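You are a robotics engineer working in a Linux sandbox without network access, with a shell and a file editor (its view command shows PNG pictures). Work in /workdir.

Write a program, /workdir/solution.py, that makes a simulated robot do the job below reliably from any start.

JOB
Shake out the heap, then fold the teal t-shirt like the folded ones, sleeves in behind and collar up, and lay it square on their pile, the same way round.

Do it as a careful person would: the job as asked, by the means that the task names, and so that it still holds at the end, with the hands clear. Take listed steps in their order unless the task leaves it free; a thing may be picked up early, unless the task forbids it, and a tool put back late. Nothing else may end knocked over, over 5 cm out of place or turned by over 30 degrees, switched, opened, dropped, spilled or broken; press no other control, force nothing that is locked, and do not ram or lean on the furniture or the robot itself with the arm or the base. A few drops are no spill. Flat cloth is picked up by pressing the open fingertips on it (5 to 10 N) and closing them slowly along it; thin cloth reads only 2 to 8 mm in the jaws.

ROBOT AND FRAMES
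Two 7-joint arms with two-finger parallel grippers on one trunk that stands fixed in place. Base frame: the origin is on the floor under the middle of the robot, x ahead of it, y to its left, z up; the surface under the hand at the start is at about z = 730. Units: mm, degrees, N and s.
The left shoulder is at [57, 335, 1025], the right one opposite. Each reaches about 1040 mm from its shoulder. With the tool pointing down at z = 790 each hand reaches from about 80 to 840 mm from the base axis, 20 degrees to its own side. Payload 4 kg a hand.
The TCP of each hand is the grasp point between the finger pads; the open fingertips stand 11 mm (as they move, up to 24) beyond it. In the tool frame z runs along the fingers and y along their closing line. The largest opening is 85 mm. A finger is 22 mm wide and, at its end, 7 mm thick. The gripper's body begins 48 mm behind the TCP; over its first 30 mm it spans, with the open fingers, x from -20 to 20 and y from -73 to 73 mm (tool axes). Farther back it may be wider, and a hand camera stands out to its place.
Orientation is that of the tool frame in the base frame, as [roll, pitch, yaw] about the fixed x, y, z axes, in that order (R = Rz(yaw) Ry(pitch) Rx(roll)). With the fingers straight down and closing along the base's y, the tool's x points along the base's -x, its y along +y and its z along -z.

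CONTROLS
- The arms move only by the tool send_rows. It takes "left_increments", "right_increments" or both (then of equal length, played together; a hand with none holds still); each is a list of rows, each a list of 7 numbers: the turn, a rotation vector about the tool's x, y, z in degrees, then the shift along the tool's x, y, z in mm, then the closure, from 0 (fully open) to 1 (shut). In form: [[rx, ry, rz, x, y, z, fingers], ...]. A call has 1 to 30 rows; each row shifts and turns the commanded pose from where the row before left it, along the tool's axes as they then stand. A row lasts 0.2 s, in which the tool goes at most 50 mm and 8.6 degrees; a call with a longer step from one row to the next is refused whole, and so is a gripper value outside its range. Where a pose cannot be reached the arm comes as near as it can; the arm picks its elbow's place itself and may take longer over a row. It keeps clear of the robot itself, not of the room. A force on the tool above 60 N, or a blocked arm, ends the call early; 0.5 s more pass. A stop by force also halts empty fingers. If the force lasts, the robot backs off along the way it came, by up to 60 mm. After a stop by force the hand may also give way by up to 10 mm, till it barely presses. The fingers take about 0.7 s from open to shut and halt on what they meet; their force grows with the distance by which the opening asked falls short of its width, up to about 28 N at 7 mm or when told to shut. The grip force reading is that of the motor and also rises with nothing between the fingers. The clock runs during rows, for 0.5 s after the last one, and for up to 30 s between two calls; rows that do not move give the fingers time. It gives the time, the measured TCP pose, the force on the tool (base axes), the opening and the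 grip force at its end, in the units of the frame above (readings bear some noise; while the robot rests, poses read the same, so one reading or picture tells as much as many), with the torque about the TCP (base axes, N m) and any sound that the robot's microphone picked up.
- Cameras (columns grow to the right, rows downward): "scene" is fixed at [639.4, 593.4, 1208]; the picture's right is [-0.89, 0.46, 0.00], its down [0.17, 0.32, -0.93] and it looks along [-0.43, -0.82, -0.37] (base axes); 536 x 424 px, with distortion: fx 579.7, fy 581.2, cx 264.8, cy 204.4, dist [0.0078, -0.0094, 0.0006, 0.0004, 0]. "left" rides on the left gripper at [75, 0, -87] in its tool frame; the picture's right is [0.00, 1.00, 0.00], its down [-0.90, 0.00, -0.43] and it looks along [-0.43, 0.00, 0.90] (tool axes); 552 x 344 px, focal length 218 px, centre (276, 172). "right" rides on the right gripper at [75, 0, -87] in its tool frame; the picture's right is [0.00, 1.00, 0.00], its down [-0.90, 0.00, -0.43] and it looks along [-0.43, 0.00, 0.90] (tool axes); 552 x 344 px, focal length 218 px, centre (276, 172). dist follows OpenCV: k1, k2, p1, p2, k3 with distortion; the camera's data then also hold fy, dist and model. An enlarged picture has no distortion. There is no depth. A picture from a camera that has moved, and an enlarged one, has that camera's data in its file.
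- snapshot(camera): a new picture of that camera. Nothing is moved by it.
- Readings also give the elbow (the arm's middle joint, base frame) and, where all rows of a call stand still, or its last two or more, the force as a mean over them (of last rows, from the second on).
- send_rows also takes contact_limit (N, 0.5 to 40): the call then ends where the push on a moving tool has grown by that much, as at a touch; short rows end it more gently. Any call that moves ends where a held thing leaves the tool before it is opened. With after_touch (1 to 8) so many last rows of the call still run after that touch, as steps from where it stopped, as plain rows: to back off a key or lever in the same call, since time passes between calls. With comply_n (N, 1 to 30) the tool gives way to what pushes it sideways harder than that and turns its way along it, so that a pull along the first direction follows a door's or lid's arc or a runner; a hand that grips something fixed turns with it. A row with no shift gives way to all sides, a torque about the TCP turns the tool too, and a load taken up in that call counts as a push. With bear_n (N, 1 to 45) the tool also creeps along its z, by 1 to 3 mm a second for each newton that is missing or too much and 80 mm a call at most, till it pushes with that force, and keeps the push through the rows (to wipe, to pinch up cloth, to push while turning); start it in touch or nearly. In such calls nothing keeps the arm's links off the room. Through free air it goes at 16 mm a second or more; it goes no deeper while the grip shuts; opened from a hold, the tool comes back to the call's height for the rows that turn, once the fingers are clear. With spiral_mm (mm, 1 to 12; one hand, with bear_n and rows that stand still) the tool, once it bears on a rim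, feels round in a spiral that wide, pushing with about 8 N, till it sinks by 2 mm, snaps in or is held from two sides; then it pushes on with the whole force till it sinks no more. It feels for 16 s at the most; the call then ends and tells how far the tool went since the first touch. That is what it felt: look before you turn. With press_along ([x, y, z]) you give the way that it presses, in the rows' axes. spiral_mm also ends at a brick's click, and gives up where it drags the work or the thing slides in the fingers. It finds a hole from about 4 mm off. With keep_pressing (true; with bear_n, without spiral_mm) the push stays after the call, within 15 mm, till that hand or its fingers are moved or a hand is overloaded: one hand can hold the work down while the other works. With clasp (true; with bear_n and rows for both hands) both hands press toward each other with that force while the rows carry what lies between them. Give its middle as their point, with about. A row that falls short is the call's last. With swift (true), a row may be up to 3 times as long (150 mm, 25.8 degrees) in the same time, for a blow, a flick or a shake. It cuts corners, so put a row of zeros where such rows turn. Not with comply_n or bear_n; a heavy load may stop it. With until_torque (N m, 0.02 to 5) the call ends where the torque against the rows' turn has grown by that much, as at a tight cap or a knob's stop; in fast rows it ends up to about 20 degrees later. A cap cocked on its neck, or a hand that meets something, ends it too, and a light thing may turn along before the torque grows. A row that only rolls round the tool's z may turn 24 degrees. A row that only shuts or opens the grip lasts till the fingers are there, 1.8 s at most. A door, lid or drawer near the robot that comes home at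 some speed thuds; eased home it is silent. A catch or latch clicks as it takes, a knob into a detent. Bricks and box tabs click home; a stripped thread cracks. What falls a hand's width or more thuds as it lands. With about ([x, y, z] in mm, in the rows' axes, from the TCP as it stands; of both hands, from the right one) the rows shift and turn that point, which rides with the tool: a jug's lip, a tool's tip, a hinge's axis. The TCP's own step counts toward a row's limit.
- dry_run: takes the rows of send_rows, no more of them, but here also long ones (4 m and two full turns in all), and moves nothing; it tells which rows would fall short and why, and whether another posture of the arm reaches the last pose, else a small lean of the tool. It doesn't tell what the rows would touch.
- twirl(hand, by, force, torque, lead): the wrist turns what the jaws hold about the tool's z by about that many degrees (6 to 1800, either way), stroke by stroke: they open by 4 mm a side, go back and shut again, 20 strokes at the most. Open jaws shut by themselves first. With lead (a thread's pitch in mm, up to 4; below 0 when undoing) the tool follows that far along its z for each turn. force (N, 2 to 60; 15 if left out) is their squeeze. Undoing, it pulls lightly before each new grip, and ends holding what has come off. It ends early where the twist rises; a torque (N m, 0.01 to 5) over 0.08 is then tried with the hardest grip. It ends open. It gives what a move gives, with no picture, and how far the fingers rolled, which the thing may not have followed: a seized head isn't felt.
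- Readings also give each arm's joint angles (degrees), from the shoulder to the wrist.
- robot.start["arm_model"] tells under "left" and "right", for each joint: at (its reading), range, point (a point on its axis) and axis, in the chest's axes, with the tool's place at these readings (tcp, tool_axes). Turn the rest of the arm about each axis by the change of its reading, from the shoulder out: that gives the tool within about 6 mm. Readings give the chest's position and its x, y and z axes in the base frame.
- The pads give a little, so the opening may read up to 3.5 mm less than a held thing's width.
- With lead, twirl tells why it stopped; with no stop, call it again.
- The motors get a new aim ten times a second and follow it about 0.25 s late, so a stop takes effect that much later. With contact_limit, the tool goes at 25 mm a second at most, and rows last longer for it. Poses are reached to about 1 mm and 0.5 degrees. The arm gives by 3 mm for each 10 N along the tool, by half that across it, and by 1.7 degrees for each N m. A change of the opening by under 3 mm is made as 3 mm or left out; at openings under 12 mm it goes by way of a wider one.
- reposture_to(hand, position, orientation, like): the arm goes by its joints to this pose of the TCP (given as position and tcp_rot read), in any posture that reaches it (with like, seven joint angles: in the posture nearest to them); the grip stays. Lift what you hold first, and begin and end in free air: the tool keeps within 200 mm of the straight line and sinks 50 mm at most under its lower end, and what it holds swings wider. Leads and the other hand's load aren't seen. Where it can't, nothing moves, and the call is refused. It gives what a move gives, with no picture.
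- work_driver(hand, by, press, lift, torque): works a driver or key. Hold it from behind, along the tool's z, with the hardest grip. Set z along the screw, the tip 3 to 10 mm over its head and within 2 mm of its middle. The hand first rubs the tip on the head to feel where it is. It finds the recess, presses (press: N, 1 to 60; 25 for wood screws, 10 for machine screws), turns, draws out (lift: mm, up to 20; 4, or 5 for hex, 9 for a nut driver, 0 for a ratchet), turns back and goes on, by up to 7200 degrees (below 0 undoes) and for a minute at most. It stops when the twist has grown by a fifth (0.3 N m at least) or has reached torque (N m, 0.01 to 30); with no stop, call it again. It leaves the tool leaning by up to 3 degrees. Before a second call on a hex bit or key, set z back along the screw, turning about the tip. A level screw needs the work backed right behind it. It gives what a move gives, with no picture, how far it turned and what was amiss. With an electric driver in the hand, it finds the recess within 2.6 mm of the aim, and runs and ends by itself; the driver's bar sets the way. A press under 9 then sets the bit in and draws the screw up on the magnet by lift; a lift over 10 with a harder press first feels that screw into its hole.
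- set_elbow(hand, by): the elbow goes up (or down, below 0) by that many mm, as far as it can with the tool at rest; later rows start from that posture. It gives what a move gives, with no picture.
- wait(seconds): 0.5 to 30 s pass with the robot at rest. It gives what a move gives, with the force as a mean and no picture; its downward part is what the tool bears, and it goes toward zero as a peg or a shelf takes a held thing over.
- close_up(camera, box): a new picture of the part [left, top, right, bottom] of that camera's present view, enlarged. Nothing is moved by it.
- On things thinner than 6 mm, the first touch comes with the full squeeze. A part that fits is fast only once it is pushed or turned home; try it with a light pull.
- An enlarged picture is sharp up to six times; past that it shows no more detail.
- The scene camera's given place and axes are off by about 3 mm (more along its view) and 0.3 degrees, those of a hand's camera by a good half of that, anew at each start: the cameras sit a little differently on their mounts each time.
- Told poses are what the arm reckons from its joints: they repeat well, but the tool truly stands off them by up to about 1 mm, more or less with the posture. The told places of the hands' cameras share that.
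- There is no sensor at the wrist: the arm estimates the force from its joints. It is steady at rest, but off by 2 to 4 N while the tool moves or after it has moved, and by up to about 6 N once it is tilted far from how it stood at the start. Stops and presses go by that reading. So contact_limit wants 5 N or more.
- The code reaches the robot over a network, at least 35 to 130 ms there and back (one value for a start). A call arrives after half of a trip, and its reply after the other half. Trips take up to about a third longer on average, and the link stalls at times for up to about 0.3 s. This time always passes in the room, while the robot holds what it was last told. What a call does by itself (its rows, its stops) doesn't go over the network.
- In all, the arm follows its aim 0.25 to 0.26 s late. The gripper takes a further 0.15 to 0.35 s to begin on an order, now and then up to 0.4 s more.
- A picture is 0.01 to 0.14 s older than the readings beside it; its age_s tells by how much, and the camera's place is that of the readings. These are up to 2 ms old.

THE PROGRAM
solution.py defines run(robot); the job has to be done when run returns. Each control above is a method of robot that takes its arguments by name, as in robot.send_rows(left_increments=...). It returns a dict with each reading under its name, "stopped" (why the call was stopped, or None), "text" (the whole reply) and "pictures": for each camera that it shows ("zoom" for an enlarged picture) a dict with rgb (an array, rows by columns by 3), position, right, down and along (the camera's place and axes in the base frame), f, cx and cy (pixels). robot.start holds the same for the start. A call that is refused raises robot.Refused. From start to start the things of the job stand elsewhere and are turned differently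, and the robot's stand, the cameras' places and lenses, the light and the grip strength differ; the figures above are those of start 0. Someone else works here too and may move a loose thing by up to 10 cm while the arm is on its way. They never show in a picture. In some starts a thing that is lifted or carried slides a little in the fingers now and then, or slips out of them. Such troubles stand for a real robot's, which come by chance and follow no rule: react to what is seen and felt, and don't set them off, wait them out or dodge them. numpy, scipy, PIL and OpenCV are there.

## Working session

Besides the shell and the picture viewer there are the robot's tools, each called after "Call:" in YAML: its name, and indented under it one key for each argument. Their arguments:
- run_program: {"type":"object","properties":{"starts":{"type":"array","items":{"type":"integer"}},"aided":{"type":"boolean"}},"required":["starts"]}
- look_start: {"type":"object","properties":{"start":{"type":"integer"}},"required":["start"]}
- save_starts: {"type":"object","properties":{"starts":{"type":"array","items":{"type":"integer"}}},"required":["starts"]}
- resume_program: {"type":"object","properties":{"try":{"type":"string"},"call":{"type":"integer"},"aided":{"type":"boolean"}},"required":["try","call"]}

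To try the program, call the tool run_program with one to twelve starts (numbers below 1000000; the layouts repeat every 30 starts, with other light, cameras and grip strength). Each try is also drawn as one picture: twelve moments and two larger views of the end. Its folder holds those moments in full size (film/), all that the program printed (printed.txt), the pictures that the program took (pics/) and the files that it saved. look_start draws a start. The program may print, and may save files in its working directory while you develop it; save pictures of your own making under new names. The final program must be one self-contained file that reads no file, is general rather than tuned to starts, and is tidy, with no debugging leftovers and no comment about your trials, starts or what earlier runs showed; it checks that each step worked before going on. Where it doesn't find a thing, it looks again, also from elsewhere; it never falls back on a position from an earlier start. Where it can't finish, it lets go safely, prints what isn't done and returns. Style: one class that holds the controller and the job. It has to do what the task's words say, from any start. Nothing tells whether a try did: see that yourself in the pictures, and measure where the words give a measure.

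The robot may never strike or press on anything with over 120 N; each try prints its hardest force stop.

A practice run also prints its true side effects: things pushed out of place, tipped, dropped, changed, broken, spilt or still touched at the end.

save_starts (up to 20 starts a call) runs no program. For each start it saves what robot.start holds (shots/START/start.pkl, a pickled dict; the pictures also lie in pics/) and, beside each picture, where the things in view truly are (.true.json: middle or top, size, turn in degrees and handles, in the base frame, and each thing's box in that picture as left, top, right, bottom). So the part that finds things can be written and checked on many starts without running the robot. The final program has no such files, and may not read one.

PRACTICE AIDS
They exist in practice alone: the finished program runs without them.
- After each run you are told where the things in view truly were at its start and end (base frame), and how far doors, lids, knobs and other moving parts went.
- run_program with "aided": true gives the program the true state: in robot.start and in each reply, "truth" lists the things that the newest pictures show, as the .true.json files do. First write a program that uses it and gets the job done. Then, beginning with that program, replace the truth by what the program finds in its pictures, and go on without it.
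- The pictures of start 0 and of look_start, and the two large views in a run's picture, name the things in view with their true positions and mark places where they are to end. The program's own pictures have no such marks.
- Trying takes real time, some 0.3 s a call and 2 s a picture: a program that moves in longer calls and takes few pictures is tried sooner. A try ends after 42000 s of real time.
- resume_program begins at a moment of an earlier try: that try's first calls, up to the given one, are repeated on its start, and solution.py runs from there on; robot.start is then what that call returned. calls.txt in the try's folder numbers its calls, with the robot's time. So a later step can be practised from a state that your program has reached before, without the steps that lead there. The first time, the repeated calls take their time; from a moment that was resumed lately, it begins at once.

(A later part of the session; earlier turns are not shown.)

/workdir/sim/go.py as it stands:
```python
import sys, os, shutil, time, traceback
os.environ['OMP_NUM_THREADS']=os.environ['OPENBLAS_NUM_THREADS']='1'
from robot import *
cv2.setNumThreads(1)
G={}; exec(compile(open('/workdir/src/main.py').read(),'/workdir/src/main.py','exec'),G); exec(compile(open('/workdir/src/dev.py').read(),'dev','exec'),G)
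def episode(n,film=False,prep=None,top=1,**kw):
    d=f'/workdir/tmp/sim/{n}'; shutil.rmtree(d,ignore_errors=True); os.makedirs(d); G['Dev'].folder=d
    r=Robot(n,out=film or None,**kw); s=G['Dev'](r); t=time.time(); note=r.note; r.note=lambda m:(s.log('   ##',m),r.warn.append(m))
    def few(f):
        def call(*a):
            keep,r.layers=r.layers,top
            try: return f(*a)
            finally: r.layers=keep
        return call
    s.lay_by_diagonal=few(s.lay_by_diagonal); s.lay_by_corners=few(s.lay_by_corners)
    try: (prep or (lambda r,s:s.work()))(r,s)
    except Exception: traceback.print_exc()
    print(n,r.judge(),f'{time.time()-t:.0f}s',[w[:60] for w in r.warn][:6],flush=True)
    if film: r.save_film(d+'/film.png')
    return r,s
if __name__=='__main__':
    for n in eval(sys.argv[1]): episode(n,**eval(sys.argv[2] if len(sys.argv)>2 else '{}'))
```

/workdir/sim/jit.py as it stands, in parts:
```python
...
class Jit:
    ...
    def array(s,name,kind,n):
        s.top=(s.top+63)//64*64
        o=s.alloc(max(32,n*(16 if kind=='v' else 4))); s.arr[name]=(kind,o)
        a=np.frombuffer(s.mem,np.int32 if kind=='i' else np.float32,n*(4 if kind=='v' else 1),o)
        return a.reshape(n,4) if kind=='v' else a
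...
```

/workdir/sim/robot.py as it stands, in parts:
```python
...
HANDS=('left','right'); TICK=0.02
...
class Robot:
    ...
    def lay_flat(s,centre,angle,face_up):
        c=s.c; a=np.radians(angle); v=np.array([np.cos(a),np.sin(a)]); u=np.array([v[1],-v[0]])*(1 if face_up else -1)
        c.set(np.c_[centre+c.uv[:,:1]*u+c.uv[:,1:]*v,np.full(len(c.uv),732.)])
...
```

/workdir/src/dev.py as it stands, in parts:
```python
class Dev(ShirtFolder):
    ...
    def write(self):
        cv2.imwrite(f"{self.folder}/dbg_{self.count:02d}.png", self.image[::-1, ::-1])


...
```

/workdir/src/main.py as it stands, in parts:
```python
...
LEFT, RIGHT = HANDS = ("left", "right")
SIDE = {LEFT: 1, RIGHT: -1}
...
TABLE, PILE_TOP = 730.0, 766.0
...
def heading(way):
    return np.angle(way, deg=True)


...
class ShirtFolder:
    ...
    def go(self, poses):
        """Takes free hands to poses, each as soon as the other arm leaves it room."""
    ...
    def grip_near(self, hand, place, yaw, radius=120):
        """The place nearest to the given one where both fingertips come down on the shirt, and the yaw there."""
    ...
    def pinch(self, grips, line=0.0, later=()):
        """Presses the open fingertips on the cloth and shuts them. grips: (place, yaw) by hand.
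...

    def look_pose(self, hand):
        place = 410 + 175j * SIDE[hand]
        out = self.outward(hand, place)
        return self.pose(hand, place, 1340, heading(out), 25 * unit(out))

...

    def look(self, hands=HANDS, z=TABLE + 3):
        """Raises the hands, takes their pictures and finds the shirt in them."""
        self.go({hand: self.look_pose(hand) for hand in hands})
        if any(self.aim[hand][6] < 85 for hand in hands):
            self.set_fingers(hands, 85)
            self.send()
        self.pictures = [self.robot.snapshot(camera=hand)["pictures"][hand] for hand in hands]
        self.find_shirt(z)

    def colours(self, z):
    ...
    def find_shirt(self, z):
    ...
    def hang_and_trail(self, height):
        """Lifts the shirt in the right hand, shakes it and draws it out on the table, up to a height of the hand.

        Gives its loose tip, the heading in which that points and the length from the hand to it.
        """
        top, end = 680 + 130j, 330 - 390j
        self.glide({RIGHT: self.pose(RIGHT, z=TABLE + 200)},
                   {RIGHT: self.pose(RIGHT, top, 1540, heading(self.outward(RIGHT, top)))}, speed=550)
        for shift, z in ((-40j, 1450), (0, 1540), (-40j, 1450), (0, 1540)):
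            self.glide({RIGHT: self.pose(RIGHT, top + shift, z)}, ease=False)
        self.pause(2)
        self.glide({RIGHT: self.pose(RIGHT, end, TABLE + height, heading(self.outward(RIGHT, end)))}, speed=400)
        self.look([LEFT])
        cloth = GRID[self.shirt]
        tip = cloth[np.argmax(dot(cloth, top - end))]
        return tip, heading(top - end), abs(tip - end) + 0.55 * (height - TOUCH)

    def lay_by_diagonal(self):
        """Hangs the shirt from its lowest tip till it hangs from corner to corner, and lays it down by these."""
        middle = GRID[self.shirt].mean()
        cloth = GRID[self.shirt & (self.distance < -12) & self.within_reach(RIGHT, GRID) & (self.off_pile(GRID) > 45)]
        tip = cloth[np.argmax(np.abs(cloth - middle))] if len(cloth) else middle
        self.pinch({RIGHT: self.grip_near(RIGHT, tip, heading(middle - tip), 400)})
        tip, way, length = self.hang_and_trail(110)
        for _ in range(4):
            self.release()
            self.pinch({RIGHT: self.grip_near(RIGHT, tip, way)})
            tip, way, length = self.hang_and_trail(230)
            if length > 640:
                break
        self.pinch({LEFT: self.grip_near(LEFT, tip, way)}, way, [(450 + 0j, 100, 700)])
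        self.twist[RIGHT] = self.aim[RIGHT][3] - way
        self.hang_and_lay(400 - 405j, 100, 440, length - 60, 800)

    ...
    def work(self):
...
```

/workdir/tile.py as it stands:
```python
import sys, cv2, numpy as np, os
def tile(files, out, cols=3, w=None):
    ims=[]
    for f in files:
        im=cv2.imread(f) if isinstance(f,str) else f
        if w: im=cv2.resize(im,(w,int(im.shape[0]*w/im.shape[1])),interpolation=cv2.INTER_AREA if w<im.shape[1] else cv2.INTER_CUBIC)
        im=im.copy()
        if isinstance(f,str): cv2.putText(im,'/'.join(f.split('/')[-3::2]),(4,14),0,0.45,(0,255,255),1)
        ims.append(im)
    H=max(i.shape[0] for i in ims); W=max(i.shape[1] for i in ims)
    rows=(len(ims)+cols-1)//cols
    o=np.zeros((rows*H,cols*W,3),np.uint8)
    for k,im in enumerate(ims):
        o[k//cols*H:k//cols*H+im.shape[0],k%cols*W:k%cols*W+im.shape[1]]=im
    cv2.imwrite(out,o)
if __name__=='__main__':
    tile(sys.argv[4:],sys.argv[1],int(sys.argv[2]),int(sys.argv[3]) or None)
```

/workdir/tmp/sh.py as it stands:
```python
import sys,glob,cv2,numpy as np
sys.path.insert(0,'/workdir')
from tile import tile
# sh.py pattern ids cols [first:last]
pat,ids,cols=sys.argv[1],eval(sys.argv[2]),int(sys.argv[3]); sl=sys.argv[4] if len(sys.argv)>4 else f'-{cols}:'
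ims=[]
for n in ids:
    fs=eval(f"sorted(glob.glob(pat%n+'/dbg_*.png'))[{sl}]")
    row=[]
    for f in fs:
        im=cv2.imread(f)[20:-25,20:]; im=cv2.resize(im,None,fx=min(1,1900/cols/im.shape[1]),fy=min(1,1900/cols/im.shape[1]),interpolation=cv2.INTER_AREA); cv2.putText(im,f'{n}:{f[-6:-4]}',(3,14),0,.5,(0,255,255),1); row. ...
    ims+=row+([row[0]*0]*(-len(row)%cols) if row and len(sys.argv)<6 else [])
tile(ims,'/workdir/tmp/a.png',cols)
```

View /workdir/tmp/a.png

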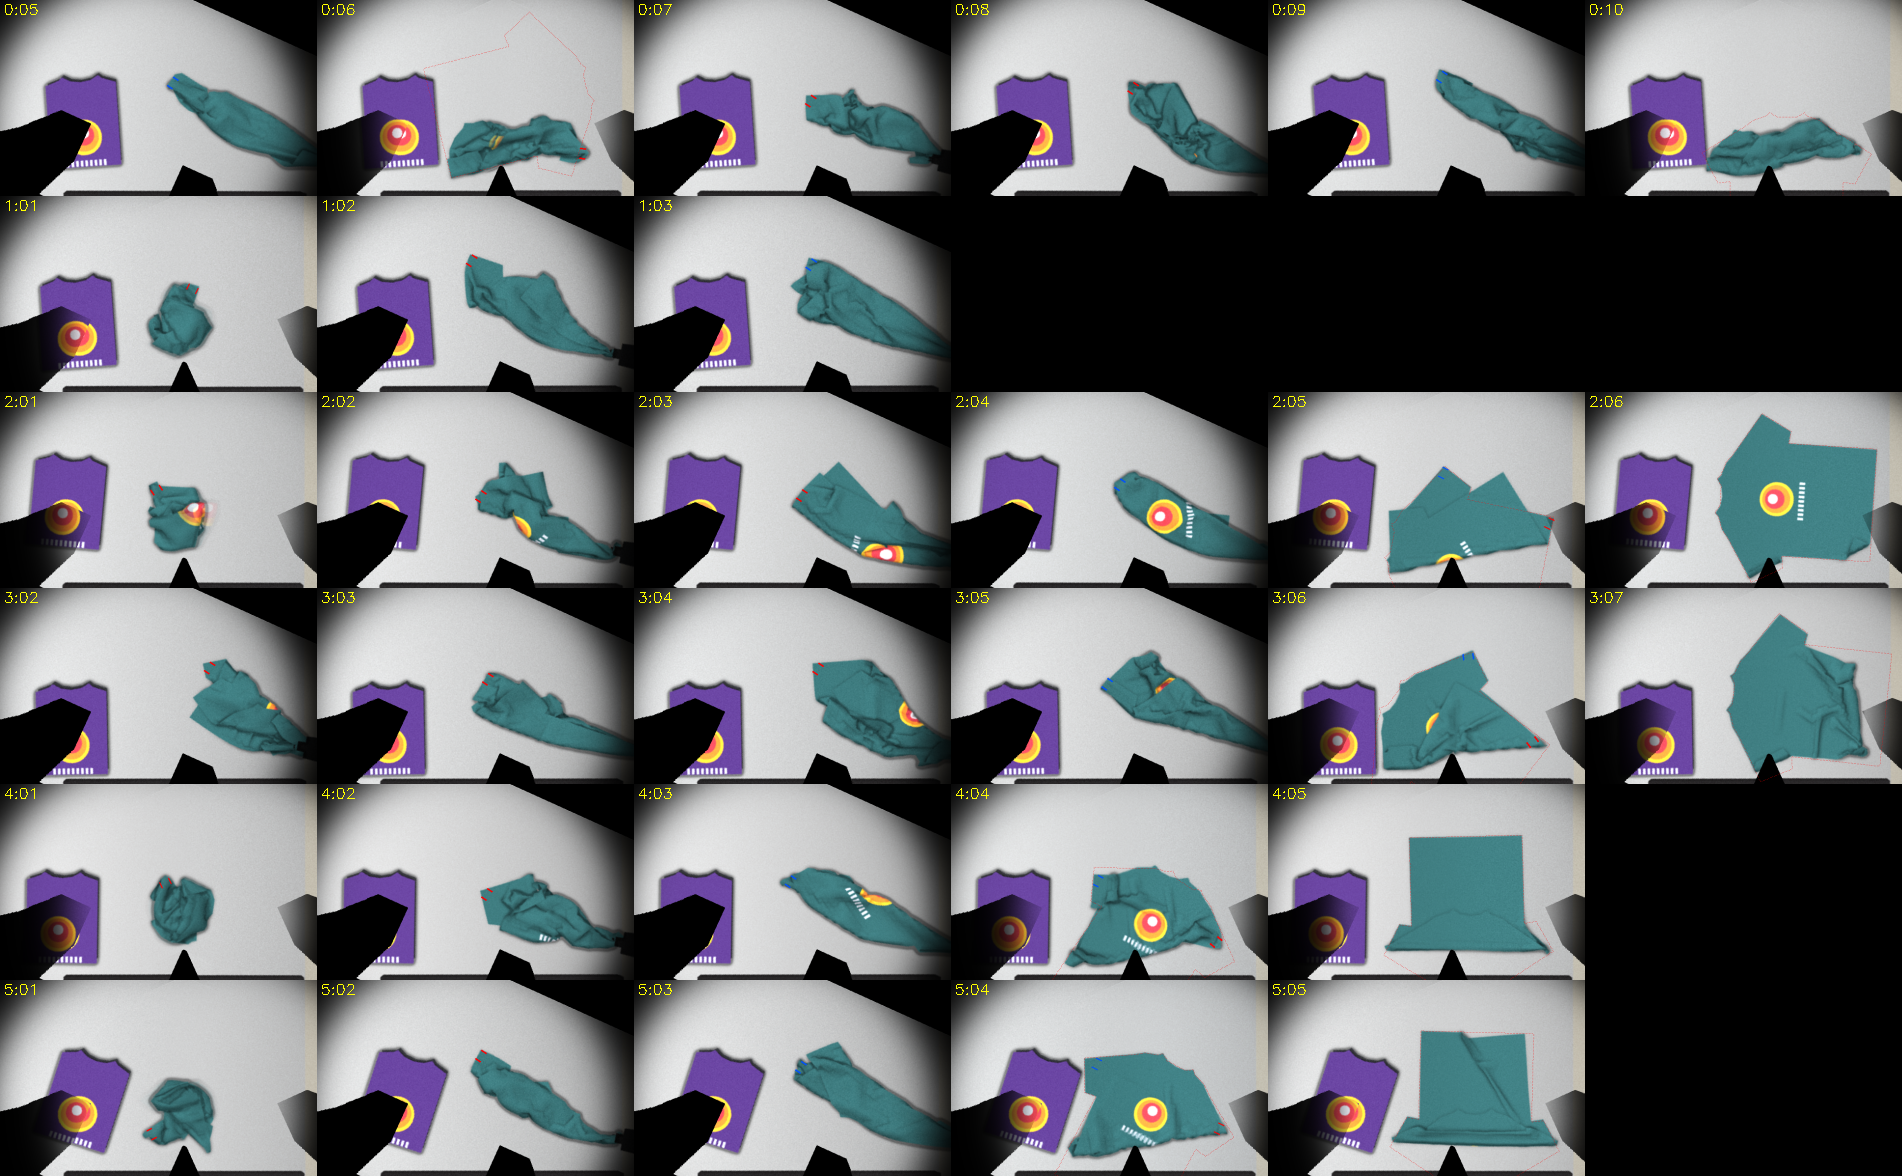

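```bash
cd /workdir; cat > tmp/ed.py <<'EOF'
class Ed:
    def __init__(s,p): s.p=p; s.t=open(p).read()
    def rep(s,a,b):
        assert s.t.count(a)>=1,a
        s.t=s.t.replace(a,b); s.save()
    def between(s,a,b,new):
        i=s.t.index(a); j=s.t.index(b,i) if b else len(s.t); s.t=s.t[:i]+new+s.t[j:]; s.save()
    def save(s): open(s.p,'w').write(s.t)
m=Ed('/workdir/src/main.py'); d=Ed('/workdir/src/dev.py')
EOF
python3 - <<'EOF'
exec(open('/workdir/tmp/ed.py').read())
m.rep("""    def look_pose(self, hand):
        place = 410 + 175j * SIDE[hand]
""","""    def look_pose(self, hand, aside):
        place = 410 + 1j * SIDE[hand] * aside
""")
m.rep("def look(self, hands=HANDS, z=TABLE + 3):","def look(self, hands=HANDS, aside=175):")
m.rep("self.look_pose(hand) for","self.look_pose(hand, aside) for")
m.rep("        self.find_shirt(z)\n","        self.find_shirt(TABLE + 4)\n")
m.rep("self.look([LEFT])","self.look([LEFT], 380)")
m.rep("""        self.pinch({RIGHT: self.grip_near(RIGHT, tip, heading(middle - tip), 400)})
""","""        self.go({LEFT: self.look_pose(LEFT, 380)})
        self.pinch({RIGHT: self.grip_near(RIGHT, tip, heading(middle - tip), 400)})
""")
EOF
cd sim; cat > two.py <<'EOF'
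from go import *
def prep(r,s):
    r.lay_flat(np.array([565,-45])+r.rs.uniform(-15,15,2),88+r.rs.uniform(-4,4),r.n%2==0); s.lay_heap_out=s.fold_first_side; G['MOST_STEPS']=int(os.environ.get('STEPS',5)); s.work()
for n in eval(sys.argv[1]): episode(n,film=True,prep=prep,heap=False)
EOF
python3 two.py "[0,2,10]" > ../tmp/o0 2>&1 & python3 two.py "[1,3,29]" > ../tmp/o1 2>&1; wait; cat ../tmp/o0 ../tmp/o1 | grep -v took | cut -c1-400; cd ..; python3 tmp/sh.py tmp/sim/%d "[0,2,10,1,3,29]" 5 0:5
```

```text
0 {'ok': False, 'edges': [-39.0, -10.0, -32.0, 20.0], 'neck': [118.0, -4.0], 'up': 0.96, 'top': 1.0, 'wob': 33, 'zmax': 813, 't': 140, 'awake': 24, 'calls': 34} 18s ['REPOSTURE refused SELF left fore right fore -39 at [708. 162', 'SELF left fore right fore 6 at [708. 162. 920.] [ 460.   34.', 'SELF left fore right fore -34 at [708. 162. 920.] [490. 162.', 'SELF left fore right fore 5 at [708. 162.
2 {'ok': False, 'edges': [-28.0, -12.0, -16.0, 26.0], 'neck': [120.0, 11.0], 'up': 0.96, 'top': 1.0, 'wob': 32, 'zmax': 810, 't': 140, 'awake': 23, 'calls': 34} 17s ['REPOSTURE refused SELF left fore right fore -48 at [706. 162', 'SELF left fore right fore -2 at [706. 162. 920.] [ 463.   39', 'SELF left fore right fore -43 at [706. 162. 920.] [496. 170.', 'SELF left fore right fore -1 at [706. 162
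The shirt is not folded on the pile: it ran out of tries.
10 {'ok': False, 'edges': [-352.0, -93.0, -802.0, -382.0], 'neck': [-346.0, -599.0], 'up': 0.03, 'top': 0.53, 'wob': 0, 'zmax': 794, 't': 209, 'awake': 59, 'calls': 52} 34s ['REPOSTURE refused SELF left fore right fore -47 at [704. 162', 'SELF left fore right fore -1 at [704. 162. 920.] [ 463.   38', 'SELF left fore right fore -41 at [704. 162. 920.] [496. 168.', 'SELF left fore right fore 1 at [7
The shirt is not folded on the pile: the left hand is empty.
1 {'ok': False, 'edges': [-62.0, 273.0, -697.0, -326.0], 'neck': [110.0, -235.0], 'up': -1.0, 'top': 1.0, 'wob': 110, 'zmax': 757, 't': 154, 'awake': 12, 'calls': 39} 9s ['left closes without pressing', 'left closes without pressing', 'left closes without pressing', 'left closes without pressing', 'left closes without pressing']
The shirt is not folded on the pile: the left hand is empty.
3 {'ok': False, 'edges': [16.0, 352.0, -715.0, -338.0], 'neck': [187.0, -247.0], 'up': -1.0, 'top': 1.0, 'wob': 97, 'zmax': 742, 't': 154, 'awake': 12, 'calls': 39} 8s ['left closes without pressing', 'left closes without pressing', 'left closes without pressing', 'left closes without pressing', 'left closes without pressing']
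The shirt is not folded on the pile: the left hand is empty.
29 {'ok': False, 'edges': [-203.0, 136.0, -826.0, -395.0], 'neck': [26.0, -322.0], 'up': -1.0, 'top': 1.0, 'wob': 43, 'zmax': 739, 't': 154, 'awake': 12, 'calls': 39} 9s ['left closes without pressing', 'left closes without pressing', 'left closes without pressing', 'left closes without pressing', 'left closes without pressing']
```

View /workdir/tmp/a.png

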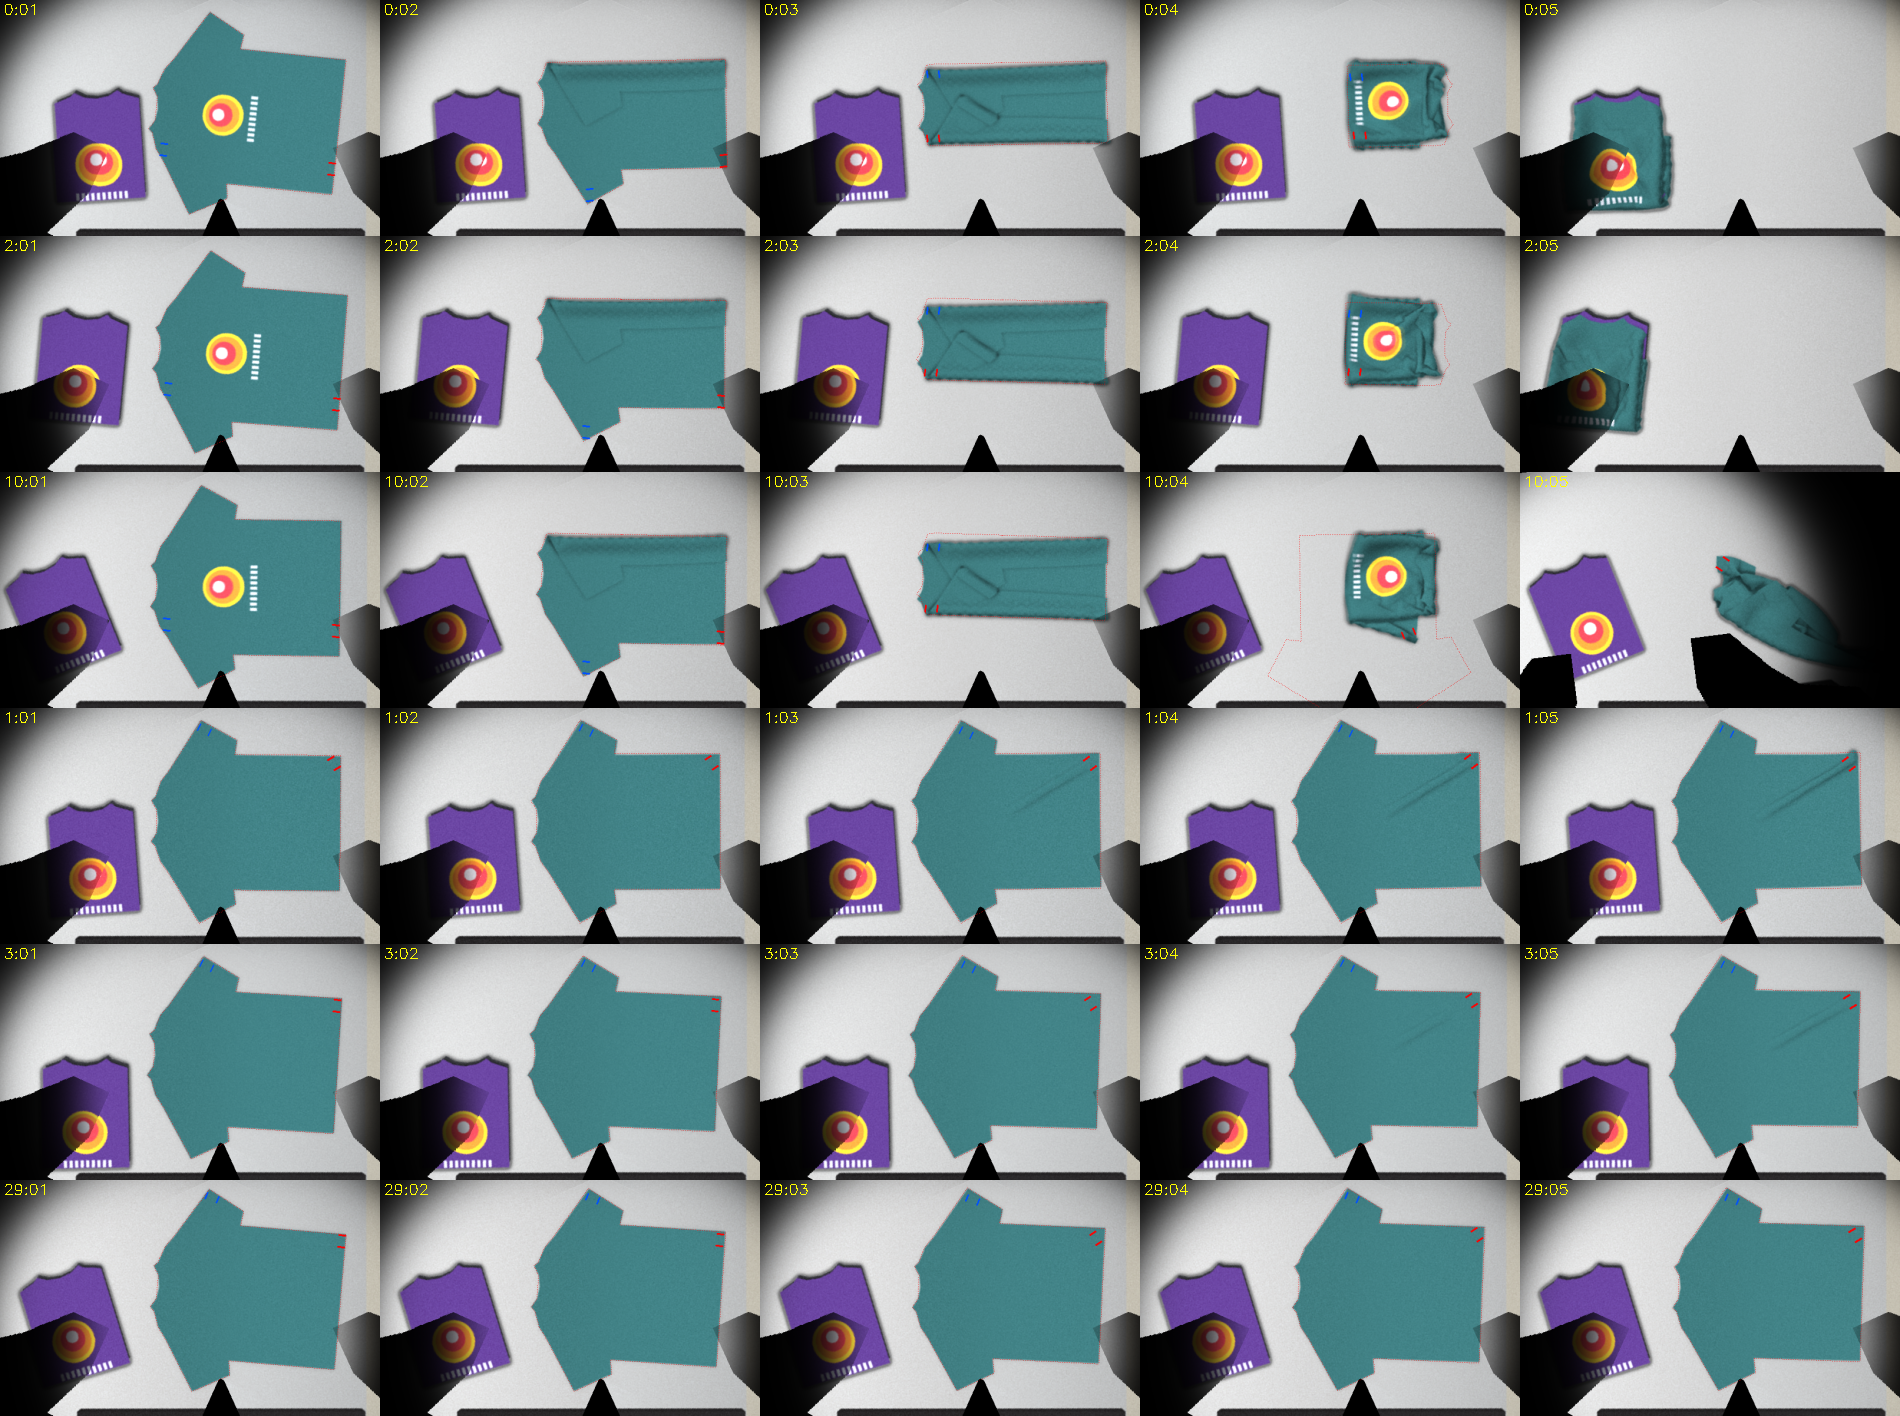

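```bash
cd /workdir/sim; cat x1.py x2.py | cut -c1-260; sed -n 175,262p cloth.py | cut -c1-240
```

```text
import sys, numpy as np, cv2
from robot import *
exec(open('/workdir/src/a_base.py').read())
class X(ShirtFolder):
    def at(s,u,v): return s.robot.where(np.array([u,v],float))[:2]
    def two(s,a,b,end_dir):
        pass
    def lay(s,pl,pr,x0,x1,depth,yc,span,stretch=0):
        d=heading(pl-pr); tgt=lambda x:{LEFT:np.array([x,yc+span/2]),RIGHT:np.array([x,yc-span/2])}
        stops=[{LEFT:(pl,d),RIGHT:(pr,d)}]+[{h:(p,90.) for h,p in tgt(x).items()} for x in(x0,x1)]
        off=s.choose_yaws(stops)
        s.pinch({h:(p,y+off[h]) for h,(p,y) in stops[0].items()})
        s.glide({h:s.pose(h,z=TABLE+150) for h in HANDS},400)
        s.glide({h:s.pose(h,p,TABLE+depth+70,90+off[h]) for h,p in tgt(x0).items()},450)
        s.glide({},rows=2)
        s.glide({h:s.pose(h,p,TABLE+TOUCH+15) for h,p in tgt(x1).items()},350)
        s.release(); s.glide({h:s.look_pose(h) for h in HANDS}); s.send()
    def fold(s,a,b,ta,tb,height=0.6,speed=300):
        L,R=(0,1) if a[1]>b[1] else (1,0); P=[a,b]; T=[ta,tb]
        st={LEFT:(P[L],T[L]),RIGHT:(P[R],T[R])}; y=heading(ta-a)+90
        off=s.choose_yaws([{h:(v[k],y) for h,v in st.items()} for k in(0,1)])
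        s.pinch({h:(v[0],y+off[h]) for h,v in st.items()})
        for t in np.linspace(0,np.pi,7)[1:]:
            s.glide({h:s.pose(h,p+(q-p)*(1-np.cos(t))/2,TABLE+TOUCH+20*t/np.pi+np.sin(t)*height*np.linalg.norm(q-p)/2) for h,(p,q) in st.items()},speed,ease=False)
        s.release(); s.glide({h:s.look_pose(h) for h in HANDS}); s.send()
n=int(sys.argv[1]); kw=eval(sys.argv[2]) if len(sys.argv)>2 else {}
r=Robot(n,heap=False,out=1,**kw); col=90 if n%2 else -90
r.lay_flat(np.array([500,-110-40*np.sign(-col)]),col,True); s=X(r)
s.glide({h:s.look_pose(h) for h in HANDS}); s.send(); r.film=[]
tops=[]; top=lambda:tops.append(r.view([480,50,2300],[500,50,730],900,640,480))
sg=1 if s.at(100,0)[0]>s.at(-100,0)[0] else -1
a,b=s.at(sg*139,-345),s.at(sg*139,232); pl,pr=(a,b) if a[1]>b[1] else (b,a)
s.lay(pl,pr,790,280,484,-95,577+8); top()
a,b=s.at(-sg*212,-342),s.at(-sg*315,108); x2=280+276
mir=lambda p:np.array([2*x2-p[0],p[1]])
s.fold(a,b,mir(a),mir(b)); top()
hy=s.at(0,-360)[1]; cy=s.at(70,282)[1]; d=np.sign(cy-hy); fy=cy-d*350
a=np.array([280+28,hy+d*18+d*.01*0]); b=np.array([x2-28,hy+d*18+(-1 if d<0 else 1)*-.01])
mir=lambda p:np.array([p[0],2*fy-p[1]])
s.fold(a,b,mir(a),mir(b),0.55); top()
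near,far=np.array([280+30,fy+d*20]),np.array([x2-30,fy+d*20]); pl,pr=(near,far) if d<0 else (far,near)
u=toward(r.pile[2]); v=across(u); c=r.pile[:2]; hw=108; ln=heading(pl-pr)
tgt=lambda k:{LEFT:c+u*k+v*hw,RIGHT:c+u*k-v*hw}; fin=90+r.pile[2]; ln=fin+wrap(ln-fin)
stops=[{LEFT:(pl,ln),RIGHT:(pr,ln)}]+[{h:(p,fin) for h,p in tgt(k).items()} for k in(170,-160)]
off=s.choose_yaws(stops); print(off,stops[0])
s.pinch({h:(p,y+off[h]) for h,(p,y) in stops[0].items()})
s.glide({h:s.pose(h,s.aim[h][:2]+[0,d*100],TABLE+400) for h in HANDS},350)
m0=(s.aim[LEFT][:2]+s.aim[RIGHT][:2])/2; m1=c+u*185
for t in np.linspace(0,1,9)[1:]:
    e=(1-np.cos(np.pi*t))/2; a=ln+(fin-ln)*e; m=m0+(m1-m0)*e
    s.glide({h:s.pose(h,m+k*hw*toward(a),TABLE+400+20*min(1,3*t),a+off[h]) for h,k in((LEFT,1),(RIGHT,-1))},500,ease=False)
s.glide({},rows=4)
s.glide({h:s.pose(h,p,768+TOUCH+15) for h,p in tgt(-160).items()},250)
s.release(); s.glide({h:s.look_pose(h) for h in HANDS}); s.send(); top()
print(r.judge()); r.save_film(f'../tmp/f{n}.png'); cv2.imwrite(f'../tmp/g{n}.png',np.vstack([np.hstack(tops[:2]),np.hstack(tops[2:])]))
from free import *
ims=[]
for b in eval(sys.argv[1]):
    r=strip(1,cloth=dict(bend=b)); ims.append(r.top())
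    cy=r.at(70,282)[1]; fy=cy-356; P=[r.at(115,245),r.at(-115,245)]
    r.fold(P,[[p[0],2*fy-p[1]+8] for p in P],.5,jaw=36,tilt=45,zend=55,time=2.5); ims.append(r.top()); x0=r.c.x.copy(); edge=x0[:,1].max()
    u=toward(r.pile[2]); v=across(u); c=r.pile[:2]
    for lift in (70,160,240):
        r.c.set(x0); r.pinch([[430+108,edge-20],[430-108,edge-20]],0,jaw=40)
        r.go(r.Q+[0,0,lift,0,0,0],.8)
        K=np.array([[430,edge-20,0],[520,20,-10],[620,150,15],[*(c+u*170-v*110),55],[*(c+u*50-v*10),85],[*(c-u*60),90+r.pile[2]],[*(c-u*160),90+r.pile[2]]]); Z=np.array([lift,lift,lift,lift,lift,min(lift,130),55])+757
        from scipy.interpolate import PchipInterpolator as PI
        L=np.r_[0,np.cumsum(np.linalg.norm(np.diff(K[:,:2],axis=0),axis=1))]; F=PI(L/L[-1],np.c_[K,Z])
        def f(t):
            x,y,a,z=F(t); return [[*(np.array([x,y])+k*108*toward(a)),z,a,0,0] for k in(1,-1)]
        r.run(f,4.5); r.Q=np.array(f(1)); r.release(); ims.append(r.top()); print(b,lift,r.judge())
sheet(ims,f'../tmp/g{sys.argv[2]}.png',5)
    far=vec(0,0,0,0); fast=far
    for i in range(NV):
        p=P[i]
        if Z(p)<40.0 and IM[i]>0.0:
            r=p-GV[1]; a1=dot(r,GV[2]); a2=dot(r,GV[3])
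            q=max(vec(abs(a1),abs(a2),Z(p),0)-GV[4],0.0); dd=dot(q,q)
            if dd<225.0:
                dd=sqrt(dd)+1e-4; pen=15.0-dd
                n=(GV[2]*(X(q)*a1/(abs(a1)+1e-6))+GV[3]*(Y(q)*a2/(abs(a2)+1e-6))+vec(0,0,Z(q)+1e-4,0))/dd
                t=p-Q[i]; t=t-n*dot(t,n)
                p=p+n*pen-t*min(1.0,G[6]*pen/sqrt(dot(t,t)+1e-14))
            pen=2.0-Z(p)
            if pen>0.0:
                t=(p-Q[i])*vec(1,1,0,0)
                p=p+vec(0,0,pen,0)-t*min(1.0,G[5]*pen/sqrt(dot(t,t)+1e-14))
        p=max(p,GV[5]); P[i]=p; D[i]=p-Q[i]
        far=max(far,abs(p-PB[i])); fast=max(fast,abs(D[i]))
    GV[6]=far; GV[7]=fast
def raster():
    for i in range(N[6]*N[7]): ZB[i]=0.0; ID[i]=-1
    for t in range(N[8]):
        a=RV[RA[t]]; b=RV[RB[t]]; c=RV[RC[t]]
        if Z(a)<=0.0 or Z(b)<=0.0 or Z(c)<=0.0: continue
        lo=max(min(min(a,b),c),0.0); hi=min(max(max(a,b),c),vec(float(N[6]-1),float(N[7]-1),0,0))
        ar=Z(cross(b-a,c-a))
        if abs(ar)<1e-6: continue
        ar=1.0/ar; xs=vec(X(a),X(b),X(c),0); ys=vec(Y(a),Y(b),Y(c),0); zs=vec(Z(a),Z(b),Z(c),0)
        for y in range(int(Y(lo)),int(Y(hi))+1):
            for x in range(int(X(lo)),int(X(hi))+1):
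                w=cross(xs-float(x),ys-float(y))*ar
                if (less(w,-1e-4)&7)==0:
                    z=dot(w,zs); k=y*N[6]+x
                    if z>ZB[k]: ZB[k]=z; ID[k]=t; BY[k]=w*zs/z
'''
class Cloth:
    DT=0.00075; Z0=np.array([500,0,730.])
    def __init__(s,bend=17.,mu=0.5,mu_table=0.45,mu_pile=0.6,k=900.,half=HALF):
        s.uv,s.T,s.nb=mesh(20,half); uv,T=s.uv,s.T; nv=len(uv); ed={}
        for t in T:
            for i in range(3): ed.setdefault(tuple(sorted((t[i],t[(i+1)%3]))),[]).append(t[(i+2)%3])
        E=np.array(list(ed)); s.E=E=E[spread(E,nv)]
        B=np.array([[*e,*o] for e,o in ed.items() if len(o)==2]); s.B=B=B[spread(B,nv)]
        cr=lambda a,b:np.abs(a[:,0]*b[:,1]-a[:,1]*b[:,0]); cot=lambda a,b:(a*b).sum(1)/cr(a,b)
        x0,x1,x2,x3=uv[B.T]; e=x1-x0
        c1,c2,c3,c4=cot(e,x2-x0),cot(e,x3-x0),cot(-e,x2-x1),cot(-e,x3-x1); A=(cr(e,x2-x0)+cr(e,x3-x0))/2
        K=np.stack([c3+c4,c1+c2,-c1-c3,-c2-c4],1)/np.sqrt(A)[:,None]
        area=cr(uv[T[:,1]]-uv[T[:,0]],uv[T[:,2]]-uv[T[:,0]]).sum()/2; s.area=area
        z=(uv[:,0]*.8+uv[:,1]*.6)**2/2; K*=np.sqrt(area/((K*z[B]).sum(1)**2).sum())
        s.m=0.15/nv; s.K=K; s.kb=0.15*9810/area*bend**3*s.DT**2/s.m; s.k=k; s.ae=s.m/(k*s.DT**2)
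        s.L=np.linalg.norm(uv[E[:,0]]-uv[E[:,1]],axis=1)
        s.j=j=Jit(128<<20); j.consts=dict(NV=nv,NT=len(T),NE=len(E),NB=len(B),H=4.0,HE=2.6,CELL=1/25.,RT2=21.**2,RE2=25.**2,RD2=8.5**2)
        def arr(names,kind,n):
            for m in names.split(): setattr(s,m,j.array(m,kind,n))
        arr('P Q D P0 PB NR PD','v',nv); arr('IM','f',nv); arr('PI','i',nv); arr('TC TC0','v',len(T)); arr('TA TB TD','i',len(T))
        arr('EC EC0 EW GP','v',len(E)); arr('EA EB GC GL','i',len(E)); arr('BI','i',4*len(B)); arr('BW BM','v',len(B)); arr('GS','i',4100); arr('OFF N','i',32)
        arr('VA VB','i',60000); arr('VS G','f',60000); arr('UA UB CI','i',160000); arr('MV','i',nv*len(T)); arr('ME','i',len(E)**2); s.N[9]=5; arr('CW CN CM','v',40000); arr('GV CA CB','v',16); arr('CR','f',16)
        arr('RV','v',9000); arr('RA RB RC','i',12000); arr('ZB','f',800000); arr('ID','i',800000); arr('BY','v',800000)
        s.P0[:,:2]=uv; s.TA[:],s.TB[:],s.TD[:]=T.T; s.EA[:],s.EB[:]=E.T; s.BI[:]=B.ravel(); s.BW[:]=K
        s.TC0[:]=s.P0[T].mean(1); s.EC0[:]=s.P0[E].mean(1)
        off=sorted(a+37*b+701*c for a in(-1,0,1) for b in(-1,0,1) for c in(-1,0,1)); s.OFF[:27]=off[13:]+off[:13]
        dt=s.DT; s.G[:8]=[1-0.8*dt,2.5*dt,1.5e-3,mu,0.012,mu_table,mu_pile,0.25]; s.GV[0]=[0,0,-9810*dt*dt,0]; s.GV[5]=[-1e4,-497,-1e4,0]
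        s.f=j.compile(SRC); s.pin([]); s.set_pile([5000,0],0); s.count=0
    def set_pile(s,c,yaw):
        a=np.radians(yaw); s.GV[1]=[c[0]-500,c[1],0,0]; s.GV[2]=[np.cos(a),np.sin(a),0,0]; s.GV[3]=[-np.sin(a),np.cos(a),0,0]; s.GV[4]=[175-13,138-13,23,0]
    @property
    def x(s): return s.P[:,:3]+s.Z0
    def set(s,x): s.P[:,:3]=x-s.Z0; s.D[:]=0; s.f['broad']()
    def pin(s,idx):
        s.IM[:]=1; s.IM[idx]=0; s.N[4]=len(idx); s.PI[:len(idx)]=idx; s.PD[:]=0; s.idx=np.array(idx,int)
        w=s.IM[s.E]; s.EW[:,0]=s.L; s.EW[:,1:3]=w/(w.sum(1)+s.ae)[:,None]
        m=s.K*s.IM[s.B]; s.BM[:]=m/((m*s.K).sum(1)+1/s.kb)[:,None]
    def advance(s,steps,target=None):
        f=s.f
        if target is not None: s.PD[:len(s.idx),:3]=(target-s.Z0-s.P[s.idx,:3])/steps
        s.N[3]=3; f['normals']()
        for _ in range(steps//3):
            if s.GV[6].max()>3.5: f['broad'](); s.count+=1
            f['narrow'](); f['step']()
        return s.GV[7].max()/s.DT
    def force(s,idx):
        x=s.P[:,:3]; d=x[s.E[:,1]]-x[s.E[:,0]]; l=np.linalg.norm(d,axis=1); t=(s.k*np.maximum(l-s.L,0)/l)[:,None]*d/1000
        m=np.zeros(len(x)); m[idx]=1
        return (t*(m[s.E[:,0]]-m[s.E[:,1]])[:,None]).sum(0)
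    def raster(s,V,T,cam,w,h):
        d=V-cam['position']; z=d@cam['along']; zz=np.where(z>8,z,np.inf)
        s.RV[:len(V),:3]=np.stack([cam['cx']+cam['f']*(d@cam['right'])/zz-.5,cam['cy']+cam['f']*(d@cam['down'])/zz-.5,1/zz],1)
        n=len(T); s.RA[:n],s.RB[:n],s.RC[:n]=T.T; s.N[6:9]=w,h,n; s.f['raster']()
        return s.ID[:w*h].reshape(h,w),s.BY[:w*h,:3].reshape(h,w,3),s.ZB[:w*h].reshape(h,w)
```

```bash
cd /workdir; grep -v "went" tmp/sim/0/log.txt | cut -c1-200 | sed -n 16,50p; python3 -c "
import cv2,numpy as np
a=cv2.imread('tmp/sim/0/dbg_04.png')[100:350,280:600]; b=cv2.imread('tmp/sim/0/film.png'); print(b.shape); b=b[420:]
a=cv2.resize(a,None,fx=2,fy=2); a=np.hstack([a,np.zeros((500,1920-640,3),'u1')]); cv2.imwrite('tmp/a.png',np.vstack([a,b]))"
```

```text
[    6 c  79.2] sent 2 | l 410,175,1340 e0,0,0 F-0,1,-1 w85.0 g0 q28,-1,4,58,-0,99,1 el1,3,-1 | r 410,-175,1340 e0,0,0 F0,-1,1 w85.0 g0 q28,-1,4,58,-0,99,1 el1,-2,-0
[    7 c  79.2] >> fold_in_half 
[    7 c  79.2]    misfit (606-69j) 91 within12 0.69 within25 1.00 max 20 beyond 7 up False
[    7 c  79.2] >> pinch ({'left': ((708+162j), (0)), 'right': ((490+162j), (0))}, (0), [((596+337j), (0), (224)), ((608-215j), (0), (224))])
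[    7 c  85.4]    ## REPOSTURE refused SELF left fore right fore -39 at [708. 162. 920.] [ 410. -175. 1340.]
[    7 c  85.4]    ## SELF left fore right fore 6 at [708. 162. 920.] [ 460.   34. 1080.]
[    7 c  87.2] sent 6 | l 708,162,920 e0,0,0 F0,1,-1 w85.0 g0 q16,58,4,36,-4,86,-14 el-1,-3,7 | r 490,162,920 e0,0,0 F-2,1,1 w40.0 g0 q48,54,-2,43,2,83,-49 el8,-6,6
[    7 c  87.2]    ## SELF left fore right fore -34 at [708. 162. 920.] [490. 162. 920.]
[    7 c  88.7] sent 4 | l 708,162,764 e0,0,0 F-0,-1,0 w40.0 g0 q16,65,4,49,-4,66,-14 el0,-5,5 | r 490,162,764 e0,0,0 F1,1,-0 w40.0 g0 q48,63,-2,54,2,63,-49 el11,-6,5
[    7 c  88.7]    ## SELF left fore right fore 5 at [708. 162. 764.] [490. 162. 764.]
[    8 c  90.9] sent 8 bear_n | l 708,162,759 e0,0,-5 F-2,2,8 w7.0 g20 q16,65,4,49,-4,66,-14 el0,-5,5 | r 490,162,757 e0,0,-7 F-2,-2,8 w5.5 g20 q48,63,-2,54,2,63,-49 el11,-6,5
[    8 c  90.9]    ## SELF left fore right fore 0 at [708. 162. 759.] [490. 162. 757.]
[   11 c  96.6] sent 25 | l 721,-243,918 e-0,-0,0 F1,-0,0 w40.0 g0 q42,66,5,30,-5,50,-40 el-1,-2,11 | r 497,-247,918 e-0,-0,0 F-0,2,-1 w40.0 g0 q7,26,-4,98,2,56,-12 el3,-13,1
[   11 c 109.5] sent 2 | l 410,175,1340 e0,0,0 F-2,-0,2 w85.0 g0 q28,-1,4,58,-0,99,1 el1,3,-1 | r 410,-175,1340 e0,0,0 F0,-2,-2 w85.0 g0 q28,-1,4,58,-0,99,1 el1,-2,-0
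[   12 c 109.5] >> lay_on_pile 
[   12 c 109.5]    misfit (600-32j) -89 within12 0.74 within25 0.98 max 29 beyond 15 up True
[   12 c 109.5] >> pinch ({'left': ((698+16j), (1)), 'right': ((500+4j), (1))}, (1), [((599+10j), (1), (202)), ((615+182j), (18), (202)), ((626+331j), (62), (202)), ((465+396j), (90), (202)), ((297+39
[   12 c 115.7]    ## REPOSTURE refused SELF left fore right fore 3 at [698.  16. 920.] [ 410. -175. 1340.]
[   12 c 115.7]    ## SELF left fore right fore 3 at [698.  16. 920.] [ 480.  -36. 1014.]
[   12 c 117.4] sent 5 | l 698,16,920 e0,0,0 F1,-1,-2 w85.0 g0 q27,61,4,29,-4,85,-26 el-1,-1,10 | r 500,4,920 e0,-0,0 F-1,-1,0 w40.0 g0 q37,39,0,74,-0,67,-36 el3,-2,3
[   12 c 117.4]    ## SELF left fore right fore 2 at [698.  16. 920.] [500.   4. 920.]
[   12 c 118.8] sent 4 | l 698,16,764 e0,-0,0 F-0,-0,-3 w40.0 g0 q27,73,4,30,-4,77,-26 el1,-2,11 | r 500,4,764 e0,0,0 F-1,1,-1 w40.0 g0 q37,51,0,83,-0,46,-36 el4,-2,3
[   12 c 118.8]    ## SELF left fore right fore 9 at [698.  16. 764.] [500.   4. 764.]
[   13 c 121.0] sent 8 bear_n | l 698,16,763 e0,0,-1 F2,0,9 w13.0 g20 q27,73,4,30,-4,77,-26 el1,-2,11 | r 500,4,763 e0,0,-1 F1,-2,6 w11.5 g20 q37,51,0,83,-0,46,-36 el4,-1,3
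[   13 c 121.0]    ## SELF left fore right fore 4 at [698.  16. 763.] [500.   4. 763.]
[   17 c 127.5] sent 29 | l 291,492,945 e0,0,-0 F0,2,-0 w40.0 g0 q-7,4,30,124,-3,53,-55 el9,-12,-1 | r 304,290,945 e-0,0,0 F-1,-1,2 w40.0 g0 q65,57,-12,33,10,90,22 el25,-9,6
[   17 c 140.4] sent 2 | l 410,175,1340 e0,0,0 F2,0,0 w85.0 g0 q28,-1,4,58,-0,99,1 el1,3,-1 | r 410,-175,1340 e0,0,0 F2,-0,1 w85.0 g0 q28,-1,4,58,-0,99,1 el1,-2,-0
[   18 c 140.4] >> check_pile 
(1050, 1920, 3)
```

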